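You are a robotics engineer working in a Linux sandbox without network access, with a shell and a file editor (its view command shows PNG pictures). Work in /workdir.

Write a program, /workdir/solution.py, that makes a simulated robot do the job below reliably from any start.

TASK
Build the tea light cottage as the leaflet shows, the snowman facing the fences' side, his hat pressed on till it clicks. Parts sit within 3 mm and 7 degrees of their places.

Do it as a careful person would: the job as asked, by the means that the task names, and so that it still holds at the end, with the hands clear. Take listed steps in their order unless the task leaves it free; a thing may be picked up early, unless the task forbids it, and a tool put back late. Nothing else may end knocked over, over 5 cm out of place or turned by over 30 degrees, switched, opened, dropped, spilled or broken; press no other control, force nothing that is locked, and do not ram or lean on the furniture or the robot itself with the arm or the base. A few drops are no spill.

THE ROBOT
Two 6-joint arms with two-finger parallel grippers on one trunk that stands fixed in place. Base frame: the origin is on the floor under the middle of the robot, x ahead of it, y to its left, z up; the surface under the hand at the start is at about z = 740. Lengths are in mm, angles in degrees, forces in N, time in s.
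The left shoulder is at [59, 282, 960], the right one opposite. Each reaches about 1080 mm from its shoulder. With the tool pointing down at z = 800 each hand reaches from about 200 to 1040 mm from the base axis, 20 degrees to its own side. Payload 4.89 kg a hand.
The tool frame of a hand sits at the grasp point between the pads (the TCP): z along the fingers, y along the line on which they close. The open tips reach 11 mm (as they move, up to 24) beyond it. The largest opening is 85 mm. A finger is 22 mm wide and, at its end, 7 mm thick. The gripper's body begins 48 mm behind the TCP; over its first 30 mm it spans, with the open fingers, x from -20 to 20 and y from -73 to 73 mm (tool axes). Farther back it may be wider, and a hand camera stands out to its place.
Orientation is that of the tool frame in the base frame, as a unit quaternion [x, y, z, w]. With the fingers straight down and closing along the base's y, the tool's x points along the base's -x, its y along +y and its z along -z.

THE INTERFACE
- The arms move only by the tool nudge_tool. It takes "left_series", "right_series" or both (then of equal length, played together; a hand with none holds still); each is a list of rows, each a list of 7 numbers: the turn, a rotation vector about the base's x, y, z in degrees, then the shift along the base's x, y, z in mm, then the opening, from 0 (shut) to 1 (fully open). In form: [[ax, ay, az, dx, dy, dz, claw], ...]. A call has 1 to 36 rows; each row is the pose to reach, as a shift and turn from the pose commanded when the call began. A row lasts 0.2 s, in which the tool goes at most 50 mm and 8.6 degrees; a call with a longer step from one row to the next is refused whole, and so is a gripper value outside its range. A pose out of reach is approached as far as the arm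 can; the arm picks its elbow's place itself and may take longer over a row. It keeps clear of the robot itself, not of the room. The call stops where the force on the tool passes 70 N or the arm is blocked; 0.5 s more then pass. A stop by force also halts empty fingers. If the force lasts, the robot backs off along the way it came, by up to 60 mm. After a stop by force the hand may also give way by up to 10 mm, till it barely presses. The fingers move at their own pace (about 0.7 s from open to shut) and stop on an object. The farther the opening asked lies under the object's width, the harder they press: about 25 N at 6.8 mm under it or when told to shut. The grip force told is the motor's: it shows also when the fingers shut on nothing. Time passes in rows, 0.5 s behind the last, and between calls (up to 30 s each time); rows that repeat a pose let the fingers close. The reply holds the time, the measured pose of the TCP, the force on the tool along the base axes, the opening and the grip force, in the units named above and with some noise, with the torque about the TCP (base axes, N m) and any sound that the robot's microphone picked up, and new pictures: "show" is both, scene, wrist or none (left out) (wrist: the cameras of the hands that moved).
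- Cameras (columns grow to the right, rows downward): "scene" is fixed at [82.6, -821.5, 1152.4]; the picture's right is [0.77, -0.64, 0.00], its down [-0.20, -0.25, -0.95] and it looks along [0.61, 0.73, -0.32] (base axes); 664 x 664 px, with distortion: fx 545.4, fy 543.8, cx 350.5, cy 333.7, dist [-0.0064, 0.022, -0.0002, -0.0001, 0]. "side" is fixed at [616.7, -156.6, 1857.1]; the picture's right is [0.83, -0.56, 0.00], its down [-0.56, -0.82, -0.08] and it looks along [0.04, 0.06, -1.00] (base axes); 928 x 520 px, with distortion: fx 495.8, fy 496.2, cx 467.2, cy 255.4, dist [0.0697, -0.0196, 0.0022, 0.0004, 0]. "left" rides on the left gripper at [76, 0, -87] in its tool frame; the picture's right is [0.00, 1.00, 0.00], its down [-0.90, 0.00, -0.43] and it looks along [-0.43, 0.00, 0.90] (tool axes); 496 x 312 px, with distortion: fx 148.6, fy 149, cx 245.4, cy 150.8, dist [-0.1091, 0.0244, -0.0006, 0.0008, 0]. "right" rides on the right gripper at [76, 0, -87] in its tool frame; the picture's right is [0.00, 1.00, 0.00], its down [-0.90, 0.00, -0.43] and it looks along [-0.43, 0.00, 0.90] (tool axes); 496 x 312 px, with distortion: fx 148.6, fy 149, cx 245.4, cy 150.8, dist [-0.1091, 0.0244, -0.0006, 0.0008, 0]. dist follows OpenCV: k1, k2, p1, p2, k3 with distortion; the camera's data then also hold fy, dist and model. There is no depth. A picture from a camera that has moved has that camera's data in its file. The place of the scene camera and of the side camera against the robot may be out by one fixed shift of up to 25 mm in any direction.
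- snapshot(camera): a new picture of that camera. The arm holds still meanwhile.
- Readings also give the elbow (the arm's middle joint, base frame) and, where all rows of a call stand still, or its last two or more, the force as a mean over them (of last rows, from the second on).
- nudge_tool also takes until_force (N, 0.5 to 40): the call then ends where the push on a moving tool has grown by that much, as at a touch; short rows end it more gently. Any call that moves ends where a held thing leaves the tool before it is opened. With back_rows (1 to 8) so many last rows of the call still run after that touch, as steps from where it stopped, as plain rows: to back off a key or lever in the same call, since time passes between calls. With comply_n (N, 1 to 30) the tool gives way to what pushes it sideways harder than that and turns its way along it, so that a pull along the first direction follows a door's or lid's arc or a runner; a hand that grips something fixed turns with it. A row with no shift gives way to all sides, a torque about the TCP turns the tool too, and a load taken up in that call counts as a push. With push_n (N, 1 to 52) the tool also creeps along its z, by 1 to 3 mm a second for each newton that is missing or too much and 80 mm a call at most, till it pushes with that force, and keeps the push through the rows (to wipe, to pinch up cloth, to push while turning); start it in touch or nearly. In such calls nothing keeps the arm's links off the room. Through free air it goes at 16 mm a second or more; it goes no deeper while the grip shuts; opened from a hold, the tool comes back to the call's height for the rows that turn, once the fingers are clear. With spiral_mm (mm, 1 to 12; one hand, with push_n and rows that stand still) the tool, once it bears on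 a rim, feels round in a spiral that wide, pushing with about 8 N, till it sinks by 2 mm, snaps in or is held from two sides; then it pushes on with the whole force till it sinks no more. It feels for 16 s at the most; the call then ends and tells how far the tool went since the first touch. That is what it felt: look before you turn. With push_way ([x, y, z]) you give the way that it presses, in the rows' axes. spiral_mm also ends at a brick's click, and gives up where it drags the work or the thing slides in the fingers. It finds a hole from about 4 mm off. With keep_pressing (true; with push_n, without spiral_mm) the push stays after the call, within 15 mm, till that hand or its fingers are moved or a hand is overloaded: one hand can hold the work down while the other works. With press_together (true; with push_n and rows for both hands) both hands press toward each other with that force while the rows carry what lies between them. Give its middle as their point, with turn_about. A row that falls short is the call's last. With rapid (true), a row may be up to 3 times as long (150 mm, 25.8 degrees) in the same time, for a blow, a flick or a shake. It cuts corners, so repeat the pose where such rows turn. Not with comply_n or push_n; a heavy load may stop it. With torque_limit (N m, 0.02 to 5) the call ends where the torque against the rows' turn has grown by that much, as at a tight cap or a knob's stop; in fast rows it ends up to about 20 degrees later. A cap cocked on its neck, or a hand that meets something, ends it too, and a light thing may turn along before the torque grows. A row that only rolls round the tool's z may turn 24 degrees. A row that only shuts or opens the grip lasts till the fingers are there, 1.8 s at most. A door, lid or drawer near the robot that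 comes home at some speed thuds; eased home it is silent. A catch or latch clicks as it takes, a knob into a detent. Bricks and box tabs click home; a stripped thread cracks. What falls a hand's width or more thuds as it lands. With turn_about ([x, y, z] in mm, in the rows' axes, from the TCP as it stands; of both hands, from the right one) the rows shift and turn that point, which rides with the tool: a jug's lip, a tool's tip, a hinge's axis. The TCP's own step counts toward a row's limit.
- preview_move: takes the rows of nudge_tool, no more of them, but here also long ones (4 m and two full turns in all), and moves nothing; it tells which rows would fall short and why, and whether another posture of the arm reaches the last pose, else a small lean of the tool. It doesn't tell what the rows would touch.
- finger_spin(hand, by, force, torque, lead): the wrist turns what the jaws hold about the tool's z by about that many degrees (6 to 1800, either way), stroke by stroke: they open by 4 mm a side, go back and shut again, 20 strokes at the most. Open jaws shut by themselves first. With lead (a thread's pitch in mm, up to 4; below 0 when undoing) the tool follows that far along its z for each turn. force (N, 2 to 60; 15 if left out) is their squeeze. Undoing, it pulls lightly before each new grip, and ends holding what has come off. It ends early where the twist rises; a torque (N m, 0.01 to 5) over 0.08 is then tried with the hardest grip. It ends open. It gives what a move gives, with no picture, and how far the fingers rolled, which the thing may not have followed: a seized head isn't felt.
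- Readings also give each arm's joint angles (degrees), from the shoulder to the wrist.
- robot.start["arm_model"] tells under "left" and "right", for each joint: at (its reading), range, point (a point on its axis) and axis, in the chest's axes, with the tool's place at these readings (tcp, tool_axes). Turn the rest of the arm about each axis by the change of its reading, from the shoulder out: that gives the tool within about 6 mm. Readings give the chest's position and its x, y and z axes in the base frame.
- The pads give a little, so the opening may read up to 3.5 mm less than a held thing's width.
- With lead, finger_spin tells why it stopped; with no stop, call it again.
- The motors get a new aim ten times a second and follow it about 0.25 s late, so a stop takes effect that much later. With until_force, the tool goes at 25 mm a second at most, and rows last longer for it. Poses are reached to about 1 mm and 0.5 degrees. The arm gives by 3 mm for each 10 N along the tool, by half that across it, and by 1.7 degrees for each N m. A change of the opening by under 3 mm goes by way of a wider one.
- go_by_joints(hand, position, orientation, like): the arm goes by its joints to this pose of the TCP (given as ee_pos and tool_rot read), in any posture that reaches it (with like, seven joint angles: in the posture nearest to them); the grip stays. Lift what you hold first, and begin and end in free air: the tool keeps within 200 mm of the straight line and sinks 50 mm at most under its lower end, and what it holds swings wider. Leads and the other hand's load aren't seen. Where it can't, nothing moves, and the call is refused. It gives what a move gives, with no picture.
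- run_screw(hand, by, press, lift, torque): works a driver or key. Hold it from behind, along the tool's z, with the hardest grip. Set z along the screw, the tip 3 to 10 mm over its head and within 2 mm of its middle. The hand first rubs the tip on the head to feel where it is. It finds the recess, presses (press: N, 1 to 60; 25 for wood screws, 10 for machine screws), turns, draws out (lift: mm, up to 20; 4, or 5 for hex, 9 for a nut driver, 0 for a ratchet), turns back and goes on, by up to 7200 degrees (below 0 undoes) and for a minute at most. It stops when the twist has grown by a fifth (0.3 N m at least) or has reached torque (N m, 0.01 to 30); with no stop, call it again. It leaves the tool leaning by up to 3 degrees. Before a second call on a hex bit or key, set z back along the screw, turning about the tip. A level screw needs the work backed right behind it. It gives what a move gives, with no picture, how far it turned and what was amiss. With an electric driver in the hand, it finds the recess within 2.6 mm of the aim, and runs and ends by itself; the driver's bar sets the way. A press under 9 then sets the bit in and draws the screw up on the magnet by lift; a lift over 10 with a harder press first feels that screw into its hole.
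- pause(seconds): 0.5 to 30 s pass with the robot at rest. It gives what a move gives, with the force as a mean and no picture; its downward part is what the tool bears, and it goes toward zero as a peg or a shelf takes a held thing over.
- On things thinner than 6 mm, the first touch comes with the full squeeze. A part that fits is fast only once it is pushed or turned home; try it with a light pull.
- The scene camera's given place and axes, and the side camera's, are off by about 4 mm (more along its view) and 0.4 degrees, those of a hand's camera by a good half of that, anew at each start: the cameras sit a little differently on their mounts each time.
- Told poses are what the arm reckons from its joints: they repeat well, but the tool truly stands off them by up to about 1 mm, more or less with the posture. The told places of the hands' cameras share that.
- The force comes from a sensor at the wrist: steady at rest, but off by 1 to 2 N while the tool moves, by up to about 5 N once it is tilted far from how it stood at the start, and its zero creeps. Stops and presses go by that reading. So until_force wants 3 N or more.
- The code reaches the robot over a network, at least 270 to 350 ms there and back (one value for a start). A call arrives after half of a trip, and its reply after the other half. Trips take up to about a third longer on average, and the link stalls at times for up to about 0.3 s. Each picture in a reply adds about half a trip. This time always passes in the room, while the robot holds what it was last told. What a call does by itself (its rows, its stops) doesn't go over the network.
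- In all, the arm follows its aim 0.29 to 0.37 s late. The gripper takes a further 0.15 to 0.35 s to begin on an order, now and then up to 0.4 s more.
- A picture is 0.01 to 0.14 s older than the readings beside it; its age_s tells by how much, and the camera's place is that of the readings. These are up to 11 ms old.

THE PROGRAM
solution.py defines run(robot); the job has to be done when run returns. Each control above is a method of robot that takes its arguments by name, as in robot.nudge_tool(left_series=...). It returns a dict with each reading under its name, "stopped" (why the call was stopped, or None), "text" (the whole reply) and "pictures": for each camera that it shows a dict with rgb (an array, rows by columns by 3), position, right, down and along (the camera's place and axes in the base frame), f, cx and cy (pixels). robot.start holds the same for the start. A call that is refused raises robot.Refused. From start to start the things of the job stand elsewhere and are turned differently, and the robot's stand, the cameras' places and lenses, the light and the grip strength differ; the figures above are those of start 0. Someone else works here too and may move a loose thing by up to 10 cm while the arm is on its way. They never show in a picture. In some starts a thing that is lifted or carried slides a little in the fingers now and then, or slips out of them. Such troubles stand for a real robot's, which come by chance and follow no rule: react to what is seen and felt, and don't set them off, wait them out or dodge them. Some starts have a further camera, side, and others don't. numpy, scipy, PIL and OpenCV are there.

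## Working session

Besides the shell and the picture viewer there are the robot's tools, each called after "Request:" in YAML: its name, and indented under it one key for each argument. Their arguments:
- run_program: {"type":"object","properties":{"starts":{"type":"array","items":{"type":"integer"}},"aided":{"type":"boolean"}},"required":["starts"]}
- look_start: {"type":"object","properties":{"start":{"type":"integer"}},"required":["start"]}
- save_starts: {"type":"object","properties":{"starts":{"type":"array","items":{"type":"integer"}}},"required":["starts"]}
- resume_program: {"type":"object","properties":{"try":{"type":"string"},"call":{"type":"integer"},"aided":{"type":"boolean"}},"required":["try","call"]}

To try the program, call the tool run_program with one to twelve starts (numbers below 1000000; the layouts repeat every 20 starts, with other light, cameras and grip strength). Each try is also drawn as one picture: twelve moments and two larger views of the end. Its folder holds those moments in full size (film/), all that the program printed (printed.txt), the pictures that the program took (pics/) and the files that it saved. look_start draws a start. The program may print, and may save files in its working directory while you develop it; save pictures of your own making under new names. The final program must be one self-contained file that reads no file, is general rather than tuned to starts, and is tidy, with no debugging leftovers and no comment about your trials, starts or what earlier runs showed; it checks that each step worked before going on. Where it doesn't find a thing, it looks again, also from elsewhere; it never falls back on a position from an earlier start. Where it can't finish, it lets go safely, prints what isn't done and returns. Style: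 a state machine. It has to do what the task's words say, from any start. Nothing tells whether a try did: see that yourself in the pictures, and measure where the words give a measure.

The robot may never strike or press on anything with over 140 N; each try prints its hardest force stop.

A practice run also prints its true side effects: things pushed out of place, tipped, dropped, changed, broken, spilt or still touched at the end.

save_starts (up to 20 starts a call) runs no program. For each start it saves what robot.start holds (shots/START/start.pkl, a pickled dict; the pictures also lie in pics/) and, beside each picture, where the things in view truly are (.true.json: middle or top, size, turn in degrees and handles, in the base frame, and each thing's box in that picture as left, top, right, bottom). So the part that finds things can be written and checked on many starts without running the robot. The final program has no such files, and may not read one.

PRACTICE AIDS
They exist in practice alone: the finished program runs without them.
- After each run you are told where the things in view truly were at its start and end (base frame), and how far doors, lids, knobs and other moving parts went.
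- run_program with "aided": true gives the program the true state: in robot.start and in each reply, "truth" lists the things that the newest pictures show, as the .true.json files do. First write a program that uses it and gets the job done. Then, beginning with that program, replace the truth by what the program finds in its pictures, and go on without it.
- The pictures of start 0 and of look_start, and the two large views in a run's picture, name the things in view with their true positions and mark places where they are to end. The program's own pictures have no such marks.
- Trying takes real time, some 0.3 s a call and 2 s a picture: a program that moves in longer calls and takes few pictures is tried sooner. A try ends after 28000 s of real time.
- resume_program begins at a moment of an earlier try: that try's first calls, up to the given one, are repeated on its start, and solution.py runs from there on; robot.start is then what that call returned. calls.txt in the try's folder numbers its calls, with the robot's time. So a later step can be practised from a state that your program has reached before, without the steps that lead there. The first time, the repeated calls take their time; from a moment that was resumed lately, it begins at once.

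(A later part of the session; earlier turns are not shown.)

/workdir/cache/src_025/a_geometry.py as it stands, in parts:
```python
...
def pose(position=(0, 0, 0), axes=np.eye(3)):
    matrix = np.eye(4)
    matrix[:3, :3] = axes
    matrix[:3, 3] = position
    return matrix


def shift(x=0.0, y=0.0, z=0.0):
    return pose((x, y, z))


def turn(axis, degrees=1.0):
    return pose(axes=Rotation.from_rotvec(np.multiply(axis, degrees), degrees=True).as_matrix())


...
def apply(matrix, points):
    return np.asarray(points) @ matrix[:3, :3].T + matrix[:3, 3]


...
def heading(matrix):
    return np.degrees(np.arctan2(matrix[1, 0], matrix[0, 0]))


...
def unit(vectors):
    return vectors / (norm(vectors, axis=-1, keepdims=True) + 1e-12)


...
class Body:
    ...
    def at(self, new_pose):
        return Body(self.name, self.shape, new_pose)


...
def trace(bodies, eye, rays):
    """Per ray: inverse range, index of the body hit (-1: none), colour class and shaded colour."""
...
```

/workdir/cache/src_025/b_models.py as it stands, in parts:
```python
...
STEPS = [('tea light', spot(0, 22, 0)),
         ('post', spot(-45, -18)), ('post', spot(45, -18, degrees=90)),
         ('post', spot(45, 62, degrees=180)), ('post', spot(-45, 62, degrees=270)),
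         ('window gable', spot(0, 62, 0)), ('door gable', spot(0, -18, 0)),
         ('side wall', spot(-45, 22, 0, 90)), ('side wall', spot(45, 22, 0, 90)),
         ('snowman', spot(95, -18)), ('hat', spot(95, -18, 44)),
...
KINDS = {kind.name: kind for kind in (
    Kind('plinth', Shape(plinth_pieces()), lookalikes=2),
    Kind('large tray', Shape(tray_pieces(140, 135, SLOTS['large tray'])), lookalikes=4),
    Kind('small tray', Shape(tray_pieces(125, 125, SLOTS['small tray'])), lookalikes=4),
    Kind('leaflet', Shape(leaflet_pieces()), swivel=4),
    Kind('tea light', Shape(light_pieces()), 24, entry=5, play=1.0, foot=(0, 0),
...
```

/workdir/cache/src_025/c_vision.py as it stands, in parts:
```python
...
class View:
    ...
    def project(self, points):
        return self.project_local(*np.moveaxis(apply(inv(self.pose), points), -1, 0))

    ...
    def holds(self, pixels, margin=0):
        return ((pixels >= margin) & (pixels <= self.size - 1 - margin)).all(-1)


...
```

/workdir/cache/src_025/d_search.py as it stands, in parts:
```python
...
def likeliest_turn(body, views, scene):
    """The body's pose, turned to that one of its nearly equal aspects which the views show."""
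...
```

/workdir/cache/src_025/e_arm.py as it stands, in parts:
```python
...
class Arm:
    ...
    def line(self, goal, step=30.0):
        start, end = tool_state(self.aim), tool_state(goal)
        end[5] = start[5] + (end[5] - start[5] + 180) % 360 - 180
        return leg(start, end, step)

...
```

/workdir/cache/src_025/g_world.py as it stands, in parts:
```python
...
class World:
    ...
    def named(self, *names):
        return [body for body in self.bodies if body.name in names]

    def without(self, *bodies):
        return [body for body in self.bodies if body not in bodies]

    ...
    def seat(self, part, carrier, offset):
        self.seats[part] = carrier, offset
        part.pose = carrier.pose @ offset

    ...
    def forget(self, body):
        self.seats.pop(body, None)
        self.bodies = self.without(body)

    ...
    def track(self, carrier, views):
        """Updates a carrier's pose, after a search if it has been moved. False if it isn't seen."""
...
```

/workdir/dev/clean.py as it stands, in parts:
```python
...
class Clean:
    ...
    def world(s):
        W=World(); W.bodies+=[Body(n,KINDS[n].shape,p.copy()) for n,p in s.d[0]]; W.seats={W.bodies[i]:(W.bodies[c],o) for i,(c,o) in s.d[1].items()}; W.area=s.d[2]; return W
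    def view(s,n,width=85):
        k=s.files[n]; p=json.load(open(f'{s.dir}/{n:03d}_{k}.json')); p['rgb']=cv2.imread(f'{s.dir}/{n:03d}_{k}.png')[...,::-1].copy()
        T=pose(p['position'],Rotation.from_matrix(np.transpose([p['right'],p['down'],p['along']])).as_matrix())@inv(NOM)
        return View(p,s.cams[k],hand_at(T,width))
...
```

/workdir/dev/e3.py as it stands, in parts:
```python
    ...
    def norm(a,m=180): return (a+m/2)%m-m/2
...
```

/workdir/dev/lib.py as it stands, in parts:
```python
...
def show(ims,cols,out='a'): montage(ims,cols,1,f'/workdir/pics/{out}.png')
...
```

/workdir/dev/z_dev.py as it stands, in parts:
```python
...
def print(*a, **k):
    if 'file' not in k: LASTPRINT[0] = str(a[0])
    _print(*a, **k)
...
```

Request:
run_program:
  starts: [69,70,79,80,84,86]

```text
start 69: the program ran to its end; ended at 1260 s after 358 calls; force stops 0; side effects: none; picture: runs/025_start69/film.png
truly, at the start (base frame, mm): cottage plinth middle [479.0, -40.0, 752.0], turned 154.0 degrees; battery tea light middle [463.0, -499.0, 757.0], turned 75.0 degrees; grooved corner post middle [533.0, 341.0, 789.0], turned -92.0 degrees; grooved corner post middle [530.0, 280.0, 789.0], turned -92.0 degrees; grooved corner post middle [528.0, 218.0, 789.0], turned -92.0 degrees; grooved corner post middle [525.0, 156.0, 789.0], turned -92.0 degrees; door gable middle [692.0, 182.0, 807.0], turned -92.0 degrees; window gable middle [696.0, 302.0, 807.0], turned -92.0 degrees; cottage side wall middle [617.0, 185.0, 785.0], turned -92.0 degrees; standing fir middle [722.0, -245.0, 796.0], turned -90.0 degrees; picket fence middle [602.0, -245.0, 768.0], turned -90.0 degrees; cottage side wall middle [622.0, 305.0, 785.0], turned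 -92.0 degrees; standing fir middle [662.0, -245.0, 796.0], turned -90.0 degrees; picket fence middle [547.0, -246.0, 768.0], turned -90.0 degrees; gingham roof middle [671.0, -453.0, 791.0], turned 62.0 degrees; red chimney middle [503.0, -397.0, 770.0], turned -105.0 degrees
truly, at the end (base frame, mm): cottage plinth middle [478.0, -41.0, 752.0], turned 154.0 degrees; battery tea light middle [469.0, -61.0, 777.0], turned 72.0 degrees; grooved corner post middle [527.0, -45.0, 792.0], turned 154.0 degrees; grooved corner post middle [445.0, -6.0, 792.0], turned -116.0 degrees; grooved corner post middle [411.0, -78.0, 792.0], turned -26.0 degrees; grooved corner post middle [492.0, -116.0, 792.0], turned 64.0 degrees; door gable middle [486.0, -26.0, 821.0], turned -25.0 degrees; window gable middle [452.0, -97.0, 821.0], turned -26.0 degrees; cottage side wall middle [428.0, -41.0, 799.0], turned -116.0 degrees; standing fir middle [369.0, -38.0, 799.0], turned -26.0 degrees; picket fence middle [429.0, 60.0, 772.0], turned -26.0 degrees; cottage side wall middle [509.0, -80.0, 799.0], turned -116.0 degrees; standing fir middle [549.0, -125.0, 799.0], turned -26.0 degrees; picket fence middle [589.0, -16.0, 772.0], turned -26.0 degrees; gingham roof middle [469.0, -61.0, 869.0], turned 154.0 degrees; red chimney middle [470.0, -61.0, 915.0], turned -116.0 degrees
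The cottage is built.

start 70: the program ran to its end; ended at 1521 s after 388 calls; force stops 0; side effects: none; picture: runs/025_start70/film.png
truly, at the start (base frame, mm): cottage plinth middle [616.0, -33.0, 752.0], turned -175.0 degrees; battery tea light middle [428.0, -434.0, 757.0], turned -148.0 degrees; grooved corner post middle [514.0, 363.0, 789.0], turned -81.0 degrees; grooved corner post middle [524.0, 302.0, 789.0], turned -81.0 degrees; grooved corner post middle [534.0, 241.0, 789.0], turned -81.0 degrees; grooved corner post middle [544.0, 180.0, 789.0], turned -81.0 degrees; door gable middle [702.0, 239.0, 807.0], turned -81.0 degrees; window gable middle [682.0, 358.0, 807.0], turned -81.0 degrees; cottage side wall middle [628.0, 227.0, 785.0], turned -81.0 degrees; standing fir middle [726.0, -250.0, 796.0], turned -90.0 degrees; picket fence middle [606.0, -250.0, 768.0], turned -90.0 degrees; cottage side wall middle [608.0, 345.0, 785.0], turned -81.0 degrees; standing fir middle [666.0, -250.0, 796.0], turned -90.0 degrees; picket fence middle [551.0, -250.0, 768.0], turned -90.0 degrees; gingham roof middle [736.0, -445.0, 791.0], turned -90.0 degrees; red chimney middle [540.0, -389.0, 770.0], turned 174.0 degrees
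truly, at the end (base frame, mm): cottage plinth middle [616.0, -33.0, 752.0], turned -175.0 degrees; battery tea light middle [618.0, -54.0, 777.0], turned -142.0 degrees; grooved corner post middle [660.0, -11.0, 792.0], turned -175.0 degrees; grooved corner post middle [570.0, -20.0, 792.0], turned -84.0 degrees; grooved corner post middle [577.0, -99.0, 792.0], turned 6.0 degrees; grooved corner post middle [667.0, -91.0, 792.0], turned 96.0 degrees; door gable middle [615.0, -15.0, 821.0], turned 6.0 degrees; window gable middle [622.0, -95.0, 821.0], turned -174.0 degrees; cottage side wall middle [574.0, -59.0, 799.0], turned -85.0 degrees; standing fir middle [521.0, -88.0, 799.0], turned -175.0 degrees; picket fence middle [522.0, 28.0, 772.0], turned -175.0 degrees; cottage side wall middle [663.0, -51.0, 799.0], turned -85.0 degrees; standing fir middle [720.0, -68.0, 799.0], turned -175.0 degrees; picket fence middle [697.0, 45.0, 772.0], turned -175.0 degrees; gingham roof middle [619.0, -55.0, 869.0], turned -174.0 degrees; red chimney middle [619.0, -55.0, 915.0], turned -175.0 degrees
The cottage is built.

start 79: the program ran to its end; ended at 1231 s after 354 calls; force stops 0; side effects: none; picture: runs/025_start79/film.png
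truly, at the start (base frame, mm): cottage plinth middle [567.0, 10.0, 752.0], turned 98.0 degrees; battery tea light middle [584.0, -236.0, 757.0], turned -154.0 degrees; grooved corner post middle [644.0, 411.0, 789.0], turned -95.0 degrees; grooved corner post middle [639.0, 349.0, 789.0], turned -95.0 degrees; grooved corner post middle [634.0, 287.0, 789.0], turned -95.0 degrees; grooved corner post middle [629.0, 225.0, 789.0], turned -95.0 degrees; door gable middle [796.0, 245.0, 807.0], turned -95.0 degrees; window gable middle [805.0, 365.0, 807.0], turned -95.0 degrees; cottage side wall middle [721.0, 251.0, 785.0], turned -95.0 degrees; standing fir middle [876.0, -200.0, 796.0], turned -90.0 degrees; picket fence middle [756.0, -200.0, 768.0], turned -90.0 degrees; cottage side wall middle [731.0, 371.0, 785.0], turned -95.0 degrees; standing fir middle [816.0, -200.0, 796.0], turned -90.0 degrees; picket fence middle [701.0, -200.0, 768.0], turned -90.0 degrees; gingham roof middle [774.0, -450.0, 795.0], turned 5.0 degrees; red chimney middle [953.0, -256.0, 751.0], turned 88.0 degrees
truly, at the end (base frame, mm): cottage plinth middle [567.0, 10.0, 752.0], turned 98.0 degrees; battery tea light middle [545.0, 7.0, 777.0], turned -158.0 degrees; grooved corner post middle [579.0, 57.0, 792.0], turned -172.0 degrees; grooved corner post middle [592.0, -32.0, 792.0], turned 98.0 degrees; grooved corner post middle [500.0, 46.0, 792.0], turned -82.0 degrees; grooved corner post middle [512.0, -43.0, 792.0], turned 5.0 degrees; door gable middle [585.0, 12.0, 821.0], turned -82.0 degrees; window gable middle [506.0, 1.0, 821.0], turned -82.0 degrees; cottage side wall middle [540.0, 51.0, 799.0], turned -171.0 degrees; standing fir middle [508.0, 102.0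, 799.0], turned -82.0 degrees; picket fence middle [624.0, 107.0, 772.0], turned -81.0 degrees; cottage side wall middle [552.0, -38.0, 799.0], turned -172.0 degrees; standing fir middle [536.0, -96.0, 799.0], turned -82.0 degrees; picket fence middle [649.0, -68.0, 772.0], turned -82.0 degrees; gingham roof middle [546.0, 7.0, 869.0], turned -82.0 degrees; red chimney middle [546.0, 7.0, 915.0], turned 98.0 degrees
The cottage is built.

start 80: the program ran to its end; ended at 1159 s after 321 calls; force stops 0; side effects: none; picture: runs/025_start80/film.png
truly, at the start (base frame, mm): cottage plinth middle [609.0, 10.0, 752.0], turned -9.0 degrees; battery tea light middle [761.0, -173.0, 757.0], turned -177.0 degrees; grooved corner post middle [595.0, 367.0, 789.0], turned -95.0 degrees; grooved corner post middle [589.0, 306.0, 789.0], turned -95.0 degrees; grooved corner post middle [583.0, 244.0, 789.0], turned -95.0 degrees; grooved corner post middle [578.0, 182.0, 789.0], turned -95.0 degrees; door gable middle [745.0, 199.0, 807.0], turned -95.0 degrees; window gable middle [756.0, 319.0, 807.0], turned -95.0 degrees; cottage side wall middle [670.0, 206.0, 785.0], turned -95.0 degrees; standing fir middle [826.0, -250.0, 796.0], turned -90.0 degrees; picket fence middle [706.0, -250.0, 768.0], turned -90.0 degrees; cottage side wall middle [682.0, 326.0, 785.0], turned -95.0 degrees; standing fir middle [766.0, -250.0, 796.0], turned -90.0 degrees; picket fence middle [651.0, -250.0, 768.0], turned -90.0 degrees; gingham roof middle [753.0, -458.0, 791.0], turned -89.0 degrees; red chimney middle [527.0, -423.0, 754.0], turned 86.0 degrees
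truly, at the end (base frame, mm): cottage plinth middle [609.0, 10.0, 752.0], turned -9.0 degrees; battery tea light middle [612.0, 32.0, 777.0], turned -179.0 degrees; grooved corner post middle [562.0, -1.0, 792.0], turned -10.0 degrees; grooved corner post middle [651.0, -15.0, 792.0], turned 81.0 degrees; grooved corner post middle [663.0, 65.0, 792.0], turned 171.0 degrees; grooved corner post middle [574.0, 78.0, 792.0], turned -99.0 degrees; door gable middle [607.0, -8.0, 821.0], turned -8.0 degrees; window gable middle [619.0, 71.0, 821.0], turned -8.0 degrees; cottage side wall middle [657.0, 25.0, 799.0], turned -98.0 degrees; standing fir middle [715.0, 39.0, 799.0], turned -9.0 degrees; picket fence middle [685.0, -73.0, 772.0], turned -9.0 degrees; cottage side wall middle [568.0, 39.0, 799.0], turned -99.0 degrees; standing fir middle [517.0, 70.0, 799.0], turned 171.0 degrees; picket fence middle [511.0, -46.0, 772.0], turned -8.0 degrees; gingham roof middle [613.0, 32.0, 869.0], turned -9.0 degrees; red chimney middle [613.0, 32.0, 915.0], turned 81.0 degrees
The cottage is built.

start 84: the program ran to its end; ended at 1156 s after 323 calls; force stops 0; side effects: none; picture: runs/025_start84/film.png
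truly, at the start (base frame, mm): cottage plinth middle [665.0, -32.0, 752.0], turned -88.0 degrees; battery tea light middle [499.0, -84.0, 757.0], turned -2.0 degrees; grooved corner post middle [516.0, 346.0, 789.0], turned -84.0 degrees; grooved corner post middle [523.0, 284.0, 789.0], turned -84.0 degrees; grooved corner post middle [529.0, 223.0, 789.0], turned -84.0 degrees; grooved corner post middle [536.0, 161.0, 789.0], turned -84.0 degrees; door gable middle [696.0, 211.0, 807.0], turned -84.0 degrees; window gable middle [684.0, 330.0, 807.0], turned -84.0 degrees; cottage side wall middle [622.0, 203.0, 785.0], turned -84.0 degrees; standing fir middle [717.0, -254.0, 796.0], turned -91.0 degrees; picket fence middle [597.0, -252.0, 768.0], turned -91.0 degrees; cottage side wall middle [609.0, 322.0, 785.0], turned -84.0 degrees; standing fir middle [657.0, -253.0, 796.0], turned -91.0 degrees; picket fence middle [542.0, -251.0, 768.0], turned -91.0 degrees; gingham roof middle [633.0, -487.0, 791.0], turned -136.0 degrees; red chimney middle [397.0, -221.0, 754.0], turned 43.0 degrees
truly, at the end (base frame, mm): cottage plinth middle [665.0, -32.0, 752.0], turned -88.0 degrees; battery tea light middle [687.0, -32.0, 777.0], turned -2.0 degrees; grooved corner post middle [645.0, 12.0, 792.0], turned -89.0 degrees; grooved corner post middle [648.0, -78.0, 792.0], turned 2.0 degrees; grooved corner post middle [728.0, -75.0, 792.0], turned 92.0 degrees; grooved corner post middle [725.0, 15.0, 792.0], turned -179.0 degrees; door gable middle [646.0, -33.0, 821.0], turned -88.0 degrees; window gable middle [727.0, -30.0, 821.0], turned -88.0 degrees; cottage side wall middle [688.0, -77.0, 799.0], turned 2.0 degrees; standing fir middle [713.0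, -131.0, 799.0], turned -88.0 degrees; picket fence middle [598.0, -123.0, 772.0], turned -87.0 degrees; cottage side wall middle [686.0, 13.0, 799.0], turned 2.0 degrees; standing fir middle [706.0, 70.0, 799.0], turned -88.0 degrees; picket fence middle [592.0, 53.0, 772.0], turned -88.0 degrees; gingham roof middle [687.0, -31.0, 869.0], turned -88.0 degrees; red chimney middle [687.0, -31.0, 915.0], turned 2.0 degrees
The cottage is built.

start 86: the program ran to its end; ended at 1613 s after 476 calls; force stops 0; side effects: none; picture: runs/025_start86/film.png
truly, at the start (base frame, mm): cottage plinth middle [643.0, 18.0, 752.0], turned 158.0 degrees; battery tea light middle [591.0, -440.0, 757.0], turned 175.0 degrees; grooved corner post middle [532.0, 387.0, 789.0], turned -74.0 degrees; grooved corner post middle [549.0, 328.0, 789.0], turned -74.0 degrees; grooved corner post middle [566.0, 268.0, 789.0], turned -74.0 degrees; grooved corner post middle [583.0, 209.0, 789.0], turned -74.0 degrees; door gable middle [733.0, 286.0, 807.0], turned -74.0 degrees; window gable middle [700.0, 401.0, 807.0], turned -74.0 degrees; cottage side wall middle [660.0, 265.0, 785.0], turned -74.0 degrees; standing fir middle [767.0, -191.0, 796.0], turned -89.0 degrees; picket fence middle [647.0, -193.0, 768.0], turned -89.0 degrees; cottage side wall middle [628.0, 380.0, 785.0], turned -74.0 degrees; standing fir middle [707.0, -192.0, 796.0], turned -89.0 degrees; picket fence middle [592.0, -194.0, 768.0], turned -89.0 degrees; gingham roof middle [787.0, -319.0, 791.0], turned 151.0 degrees; red chimney middle [624.0, -298.0, 770.0], turned -122.0 degrees
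truly, at the end (base frame, mm): cottage plinth middle [643.0, 19.0, 752.0], turned 158.0 degrees; battery tea light middle [634.0, -1.0, 777.0], turned 171.0 degrees; grooved corner post middle [692.0, 18.0, 792.0], turned 157.0 degrees; grooved corner post middle [608.0, 53.0, 792.0], turned -114.0 degrees; grooved corner post middle [578.0, -22.0, 792.0], turned -22.0 degrees; grooved corner post middle [662.0, -56.0, 792.0], turned 68.0 degrees; door gable middle [650.0, 35.0, 821.0], turned -22.0 degrees; window gable middle [620.0, -39.0, 821.0], turned 158.0 degrees; cottage side wall middle [593.0, 16.0, 799.0], turned -112.0 degrees; standing fir middle [533.0, 15.0, 799.0], turned -22.0 degrees; picket fence middle [588.0, 117.0, 772.0], turned -22.0 degrees; cottage side wall middle [677.0, -18.0, 799.0], turned -112.0 degrees; standing fir middle [719.0, -61.0, 799.0], turned -22.0 degrees; picket fence middle [751.0, 50.0, 772.0], turned -22.0 degrees; gingham roof middle [635.0, -1.0, 869.0], turned 158.0 degrees; red chimney middle [635.0, -1.0, 915.0], turned -112.0 degrees
Step 16: the fence does not go into its place.
Step 16: the fence does not go into its place.
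Step 16: the fence does not go into its place.
The cottage is built.
```

```bash
cd /workdir; python3 - <<'EOF'
import cv2,glob,numpy as np
for r in sorted(glob.glob('runs/02[45]_start*')):
    im=cv2.imread(r+'/film.png'); print(r,im.shape, cv2.imread(sorted(glob.glob(r+'/film/*'))[-1]).shape, [f.split('/')[-1] for f in sorted(glob.glob(r+'/pics/*.png'))[-4:]])
EOF
cat runs/025_start86/printed.txt; sed -n 1,12p dev/t91.py
```

```text
runs/024_start61 (1000, 1280, 3) (400, 640, 3) ['407_right.png', '411_left.png', '412_left.png', '414_left.png']
runs/024_start62 (1000, 1280, 3) (400, 640, 3) ['426_right.png', '428_right.png', '429_right.png', '430_right.png']
runs/024_start63 (1000, 1280, 3) (400, 640, 3) ['611_left.png', '614_left.png', '615_left.png', '616_left.png']
runs/024_start65 (1000, 1280, 3) (400, 640, 3) ['411_left.png', '413_left.png', '414_left.png', '415_left.png']
runs/024_start67 (1000, 1280, 3) (400, 640, 3) ['378_right.png', '379_right.png', '380_right.png', '381_right.png']
runs/024_start68 (1000, 1280, 3) (400, 640, 3) ['373_right.png', '376_left.png', '377_left.png', '378_left.png']
runs/025_start69 (1000, 1280, 3) (400, 640, 3) ['404_right.png', '405_right.png', '406_right.png', '407_right.png']
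runs/025_start70 (1000, 1280, 3) (400, 640, 3) ['435_right.png', '436_right.png', '438_right.png', '439_right.png']
runs/025_start79 (1000, 1280, 3) (400, 640, 3) ['396_right.png', '400_left.png', '401_left.png', '402_left.png']
runs/025_start80 (1000, 1280, 3) (400, 640, 3) ['362_right.png', '366_left.png', '367_left.png', '368_left.png']
runs/025_start84 (1000, 1280, 3) (400, 640, 3) ['364_right.png', '366_right.png', '367_right.png', '368_right.png']
runs/025_start86 (1000, 1280, 3) (400, 640, 3) ['525_right.png', '529_left.png', '530_left.png', '531_left.png']
Step 16: the fence does not go into its place.
Step 16: the fence does not go into its place.
Step 16: the fence does not go into its place.
The cottage is built.
import sys,glob,cv2,numpy as np
run=sys.argv[1]; ims=[]
for n in sys.argv[2:]:
    f=[g for g in glob.glob(f'/workdir/runs/{run}/pics/{int(n):03d}_*.png') if 'left' in g or 'right' in g][0]
    im=cv2.imread(f)[10:290,88:408].copy(); cv2.putText(im,n,(4,18),0,.6,(0,255,255),2); ims.append(im)
while len(ims)%5: ims.append(ims[0]*0)
cv2.imwrite('/workdir/pics/a.png',np.vstack([np.hstack(ims[i:i+5]) for i in range(0,len(ims),5)]))
```

View /workdir/runs/025_start86/film.png

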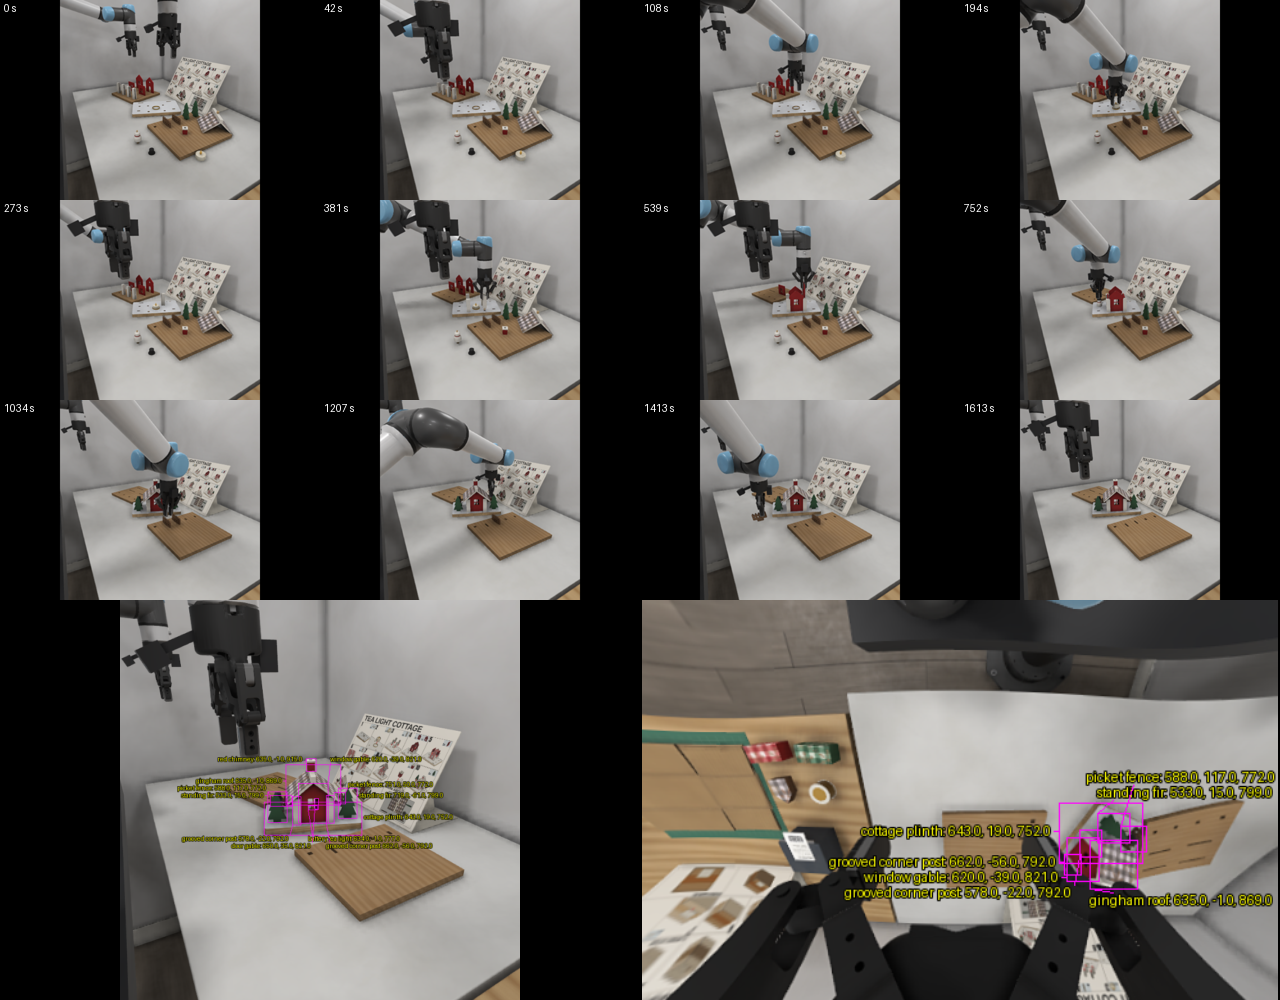

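```bash
cd /workdir/dev; export OMP_NUM_THREADS=1 OPENBLAS_NUM_THREADS=1; head -5 ../runs/025_start86/calls.txt | cut -c1-250; grep -c -i click ../runs/02[45]_*/calls.txt | tr '\n' ' '
cat > t96.py <<'EOF'
from clean import *
T={'025_start69':((478,-41,154),[(469,-61),(527,-45),(445,-6),(411,-78),(492,-116),(452,-97),(486,-26),(428,-41),(509,-80),(469,-61),(470,-61),(369,-38),(549,-125),(429,60),(589,-16)]),
'025_start70':((616,-33,-175),[(618,-54),(660,-11),(570,-20),(577,-99),(667,-91),(622,-95),(615,-15),(574,-59),(663,-51),(619,-55),(619,-55),(521,-88),(720,-68),(522,28),(697,45)]),
'025_start79':((567,10,98),[(545,7),(579,57),(592,-32),(500,46),(512,-43),(506,1),(585,12),(540,51),(552,-38),(546,7),(546,7),(508,102),(536,-96),(624,107),(649,-68)]),
'025_start80':((609,10,-9),[(612,32),(562,-1),(651,-15),(663,65),(574,78),(619,71),(607,-8),(657,25),(568,39),(613,32),(613,32),(715,39),(517,70),(685,-73),(511,-46)]),
'025_start84':((665,-32,-88),[(687,-32),(645,12),(648,-78),(728,-75),(725,15),(727,-30),(646,-33),(688,-77),(686,13),(687,-31),(687,-31),(713,-131),(706,70),(598,-123),(592,53)]),
'025_start86':((643,19,158),[(634,-1),(692,18),(608,53),(578,-22),(662,-56),(620,-39),(650,35),(593,16),(677,-18),(635,-1),(635,-1),(533,15),(719,-61),(588,117),(751,50)])}
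names=[n for n,_ in STEPS if n not in('snowman','hat')]
for r,(P,pts) in T.items():
    Pl=shift(P[0],P[1],760)@turn(Z,P[2])
    print(r,'worst mm',round(max(min(norm((Pl@o)[:2,3]-p) for m,o in STEPS if m==n) for n,p in zip(names,pts)),1))
EOF
python3 t96.py
cat > t97.py <<'EOF'
from clean import *
ims=[]
for r in sys.argv[2:]:
    C=Clean(r); W=C.world(); P=W.named('plinth')[0]; ns=sorted(C.files)
    last=[C.view(n) for n in ns[-3:]]
    for p in list(W.seats): W.forget(p)
    for n,o in STEPS:
        b=Body(n,KINDS[n].shape,None); W.bodies.append(b); W.seat(b,P,o)
    W.bodies=[b for b in W.bodies if b.name!='roof' or b in W.seats]
    W.track(P,last); S,H=W.named('snowman')[0],W.named('hat')[0]; rest=W.without(S,H); c=[]
    for n in ns[int(len(ns)*.7):]:
        v=C.view(n); d=v.eye-S.middle; pts=apply(S.pose,[(0,-12,46),(0,-16,22),(0,-9,56)])
        if not v.holds(v.project(pts)).all(): continue
        rays=pts-v.eye; free=(trace([v.hand,*rest],v.eye,unit(rays))[0]*norm(rays,axis=1)<1).mean()
        c.append((free*(1.2+unit(d)@-P.pose[:3,1])/norm(d),n,v))
    c.sort(key=lambda t:-t[0]); V=[t[2] for t in c[:3]]
    for _,n,v in c[:2]:
        px=v.project(S.middle+8*Z); R=int(v.lens[0]*55/norm(v.eye-S.middle)); x,y=px.astype(int)
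        im=cv2.resize(np.pad(v.rgb,((99,99),(99,99),(0,0)))[y+99-R:y+99+R,x+99-R:x+99+R],(250,250),interpolation=cv2.INTER_CUBIC)
        f=((v.project(apply(S.pose,[(0,-17.5,46),(0,-45,46)]))-(x-R,y-R)+.5)*125/R).astype(int); cv2.line(im,tuple((f[0]+(f[1]-f[0])//3).tolist()),tuple(f[1].tolist()),(0,255,255),1)
        cv2.putText(im,f'{r[-2:]} #{n}',(4,18),0,.6,(255,255,0),2); ims.append(im)
    s=S.at(S.pose); s.pose=likeliest_turn(s,V,W.without(S)); print(r,'snowman heading off',round(heading(inv(S.pose)@s.pose)),flush=True)
show(ims,4,sys.argv[1])
EOF
(timeout 280 python3 t97.py b 024_start65 024_start67 024_start68 024_start61 024_start62 > /tmp/b.out 2>&1 &); timeout 280 python3 t97.py a 025_start69 025_start70 025_start79 025_start80 025_start84 025_start86 | grep -v calib; sleep 2; grep -v calib /tmp/b.out
```

```text
1 3.3 s nudge_tool
2 8.0 s nudge_tool
3 10.9 s nudge_tool
4 13.9 s nudge_tool
5 17.5 s nudge_tool
../runs/024_start61/calls.txt:0 ../runs/024_start62/calls.txt:0 ../runs/024_start63/calls.txt:0 ../runs/024_start65/calls.txt:0 ../runs/024_start67/calls.txt:0 ../runs/024_start68/calls.txt:0 ../runs/025_start69/calls.txt:0 ../runs/025_start70/calls.txt:0 ../runs/025_start79/calls.txt:0 ../runs/025_start80/calls.txt:0 ../runs/025_start84/calls.txt:0 ../runs/025_start86/calls.txt:0 025_start69 worst mm 1.7
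025_start70 worst mm 1.6
025_start79 worst mm 1.2
025_start80 worst mm 0.8
025_start84 worst mm 1.1
025_start86 worst mm 1.0
025_start69 snowman heading off 0
025_start70 snowman heading off 0
025_start79 snowman heading off 0
025_start80 snowman heading off -160
025_start84 snowman heading off 0
025_start86 snowman heading off 0
024_start65 snowman heading off 0
024_start67 snowman heading off 0
024_start68 snowman heading off 0
024_start61 snowman heading off 0
024_start62 snowman heading off 0
```

View /workdir/pics/a.png

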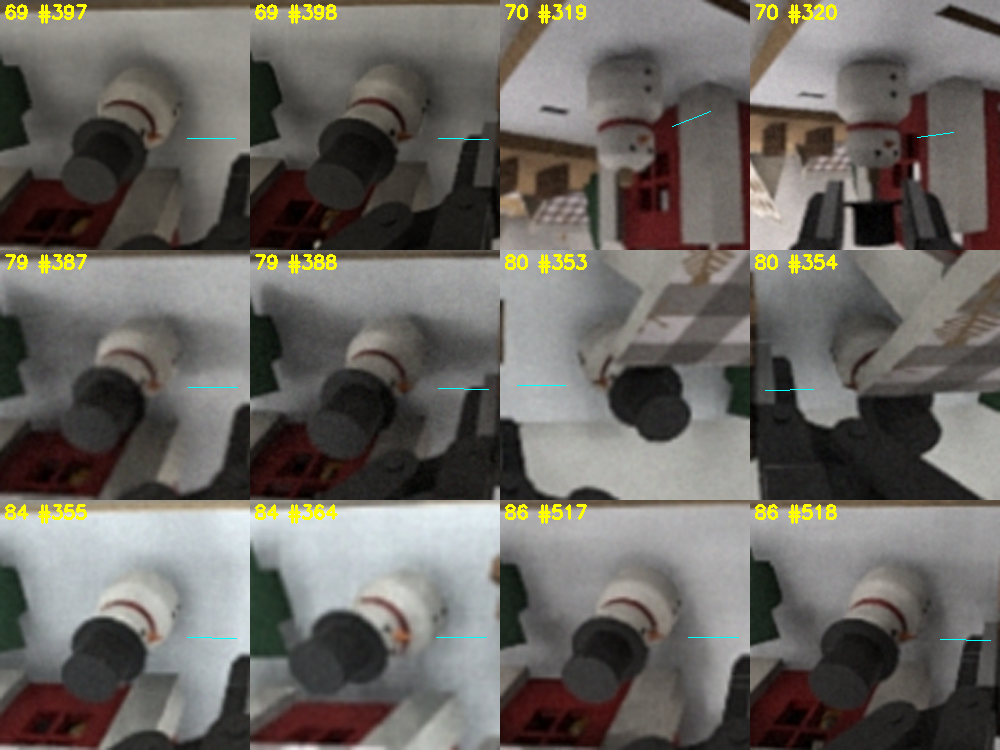

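View /workdir/pics/b.png

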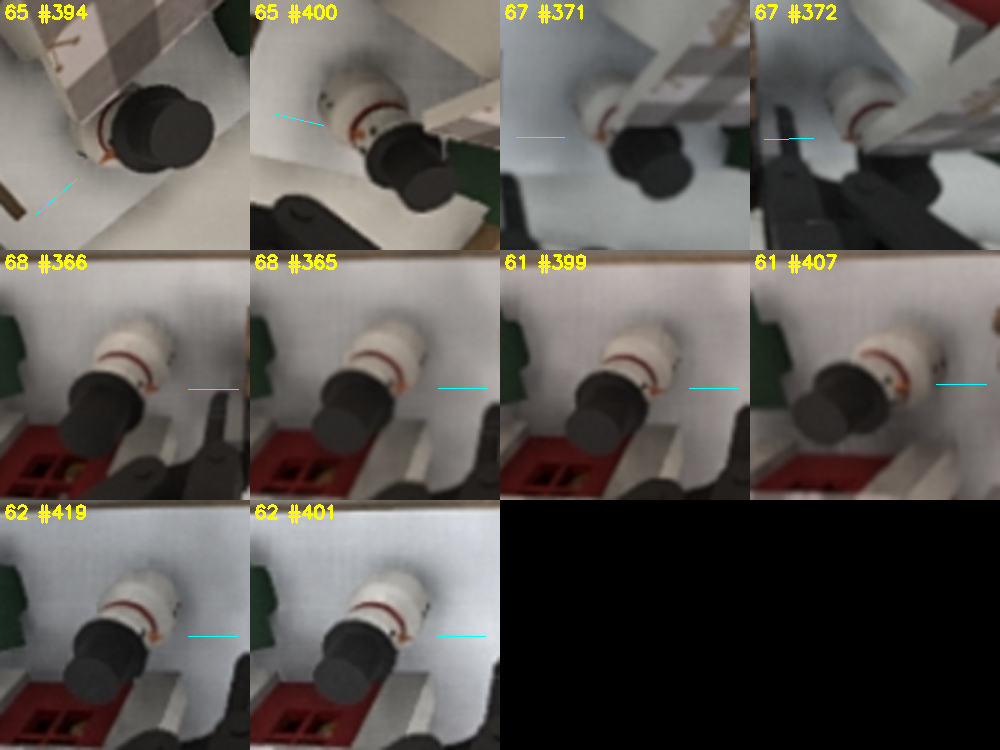

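```bash
cd /workdir/dev; export OMP_NUM_THREADS=1 OPENBLAS_NUM_THREADS=1
cat > t98.py <<'EOF'
from clean import *
ims=[]
for r,(x0,y0,h),lo,hi,cnt in (('025_start80',(609,10,-9),.58,.8,6),('025_start80',(609,10,-9),.8,1,3),('025_start70',(616,-33,-175),.78,1,3)):
    C=Clean(r); ns=sorted(C.files); P=shift(x0,y0,760)@turn(Z,h); S=Body('snowman',KINDS['snowman'].shape,P@STEPS[9][1]); c=[]
    rest=[Body(n,KINDS[n].shape,P@o) for n,o in STEPS[:9]+(STEPS[11:] if lo>.7 else [])]
    for n in ns[int(len(ns)*lo):int(len(ns)*hi)]:
        v=C.view(n); d=v.eye-S.middle; pts=apply(S.pose,[(0,-12,46),(0,-16,22),(0,-9,56)])
        if not v.holds(v.project(pts)).all(): continue
        rays=pts-v.eye; free=(trace([v.hand,*rest],v.eye,unit(rays))[0]*norm(rays,axis=1)<1).mean()
        c.append((free*(.6+unit(d)@-P[:3,1])/norm(d),n,v))
    c.sort(key=lambda t:-t[0])
    for _,n,v in sorted(c[:cnt],key=lambda t:t[1]):
        px=v.project(S.middle+8*Z); R=int(v.lens[0]*55/norm(v.eye-S.middle)); x,y=px.astype(int)
        im=cv2.resize(np.pad(v.rgb,((199,199),(199,199),(0,0)))[y+199-R:y+199+R,x+199-R:x+199+R],(250,250),interpolation=cv2.INTER_CUBIC)
        f=((v.project(apply(S.pose,[(0,-17.5,46),(0,-45,46)]))-(x-R,y-R)+.5)*125/R).astype(int); cv2.line(im,tuple((f[0]+(f[1]-f[0])//3).tolist()),tuple(f[1].tolist()),(0,255,255),1)
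        cv2.putText(im,f'{r[-2:]} #{n}',(4,18),0,.6,(255,255,0),2); ims.append(im)
show(ims,4,'b')
EOF
timeout 100 python3 t98.py; ls ../runs/025_start86/pics/*.png | xargs -n1 basename | awk -F_ '$1>375' | tr '\n' ' '
```

```text
376_right.png 377_right.png 382_right.png 384_right.png 385_right.png 390_right.png 391_right.png 396_right.png 397_right.png 403_right.png 404_right.png 409_right.png 410_right.png 415_right.png 416_right.png 421_right.png 422_right.png 428_right.png 430_right.png 431_right.png 436_right.png 437_right.png 442_right.png 443_right.png 448_right.png 449_right.png 455_right.png 456_right.png 461_right.png 462_right.png 467_right.png 468_right.png 473_right.png 481_right.png 482_right.png 483_right.png 487_left.png 488_left.png 489_left.png 490_left.png 491_left.png 493_left.png 499_left.png 500_left.png 506_left.png 509_right.png 510_right.png 517_right.png 518_right.png 525_right.png 529_left.png 530_left.png 531_left.png 
```

View /workdir/pics/b.png

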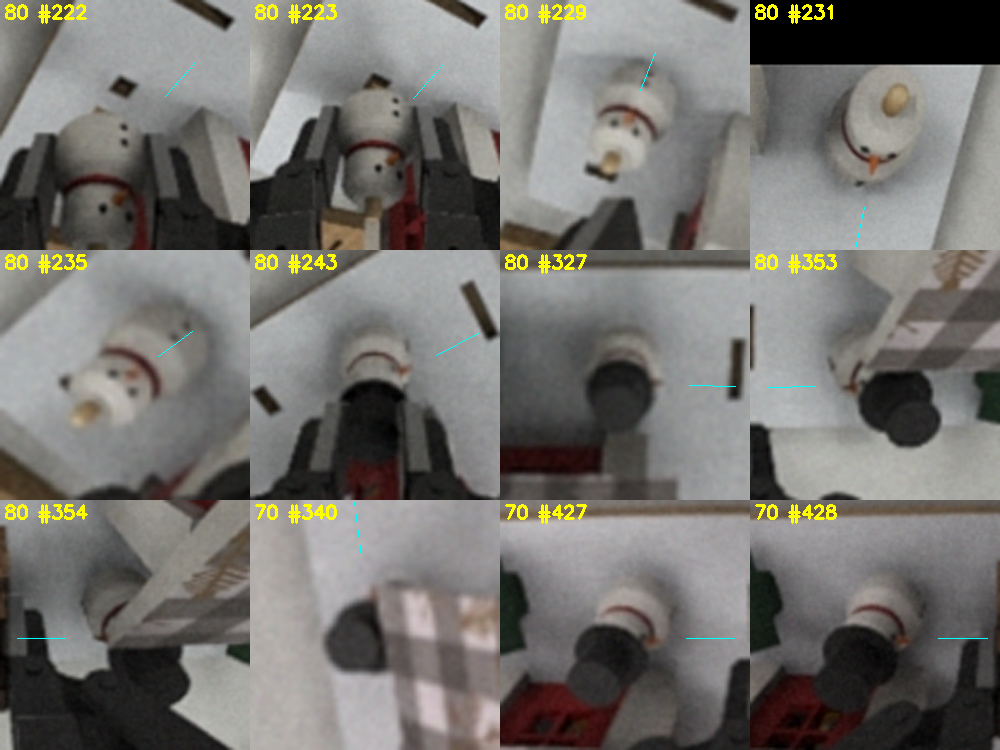

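```bash
cd /workdir/dev; export OMP_NUM_THREADS=1 OPENBLAS_NUM_THREADS=1
cat > t99.py <<'EOF'
from clean import *
C=Clean('025_start86'); P=shift(643,19,760)@turn(Z,158); ims=[]
print(sorted(n for n in C.files if 355<n<385))
for n in (376,377,382,384,390,396,409,421,430,448,467,473,499,500,517,518):
    v=C.view(n); im=cv2.resize(v.rgb[130:250,175:315],(280,240),interpolation=cv2.INTER_CUBIC); cv2.putText(im,f'#{n}',(4,18),0,.6,(255,255,0),2); ims.append(im)
show(ims,4,'a')
EOF
python3 t99.py
```

```text
[357, 358, 363, 364, 369, 370, 376, 377, 382, 384]
```

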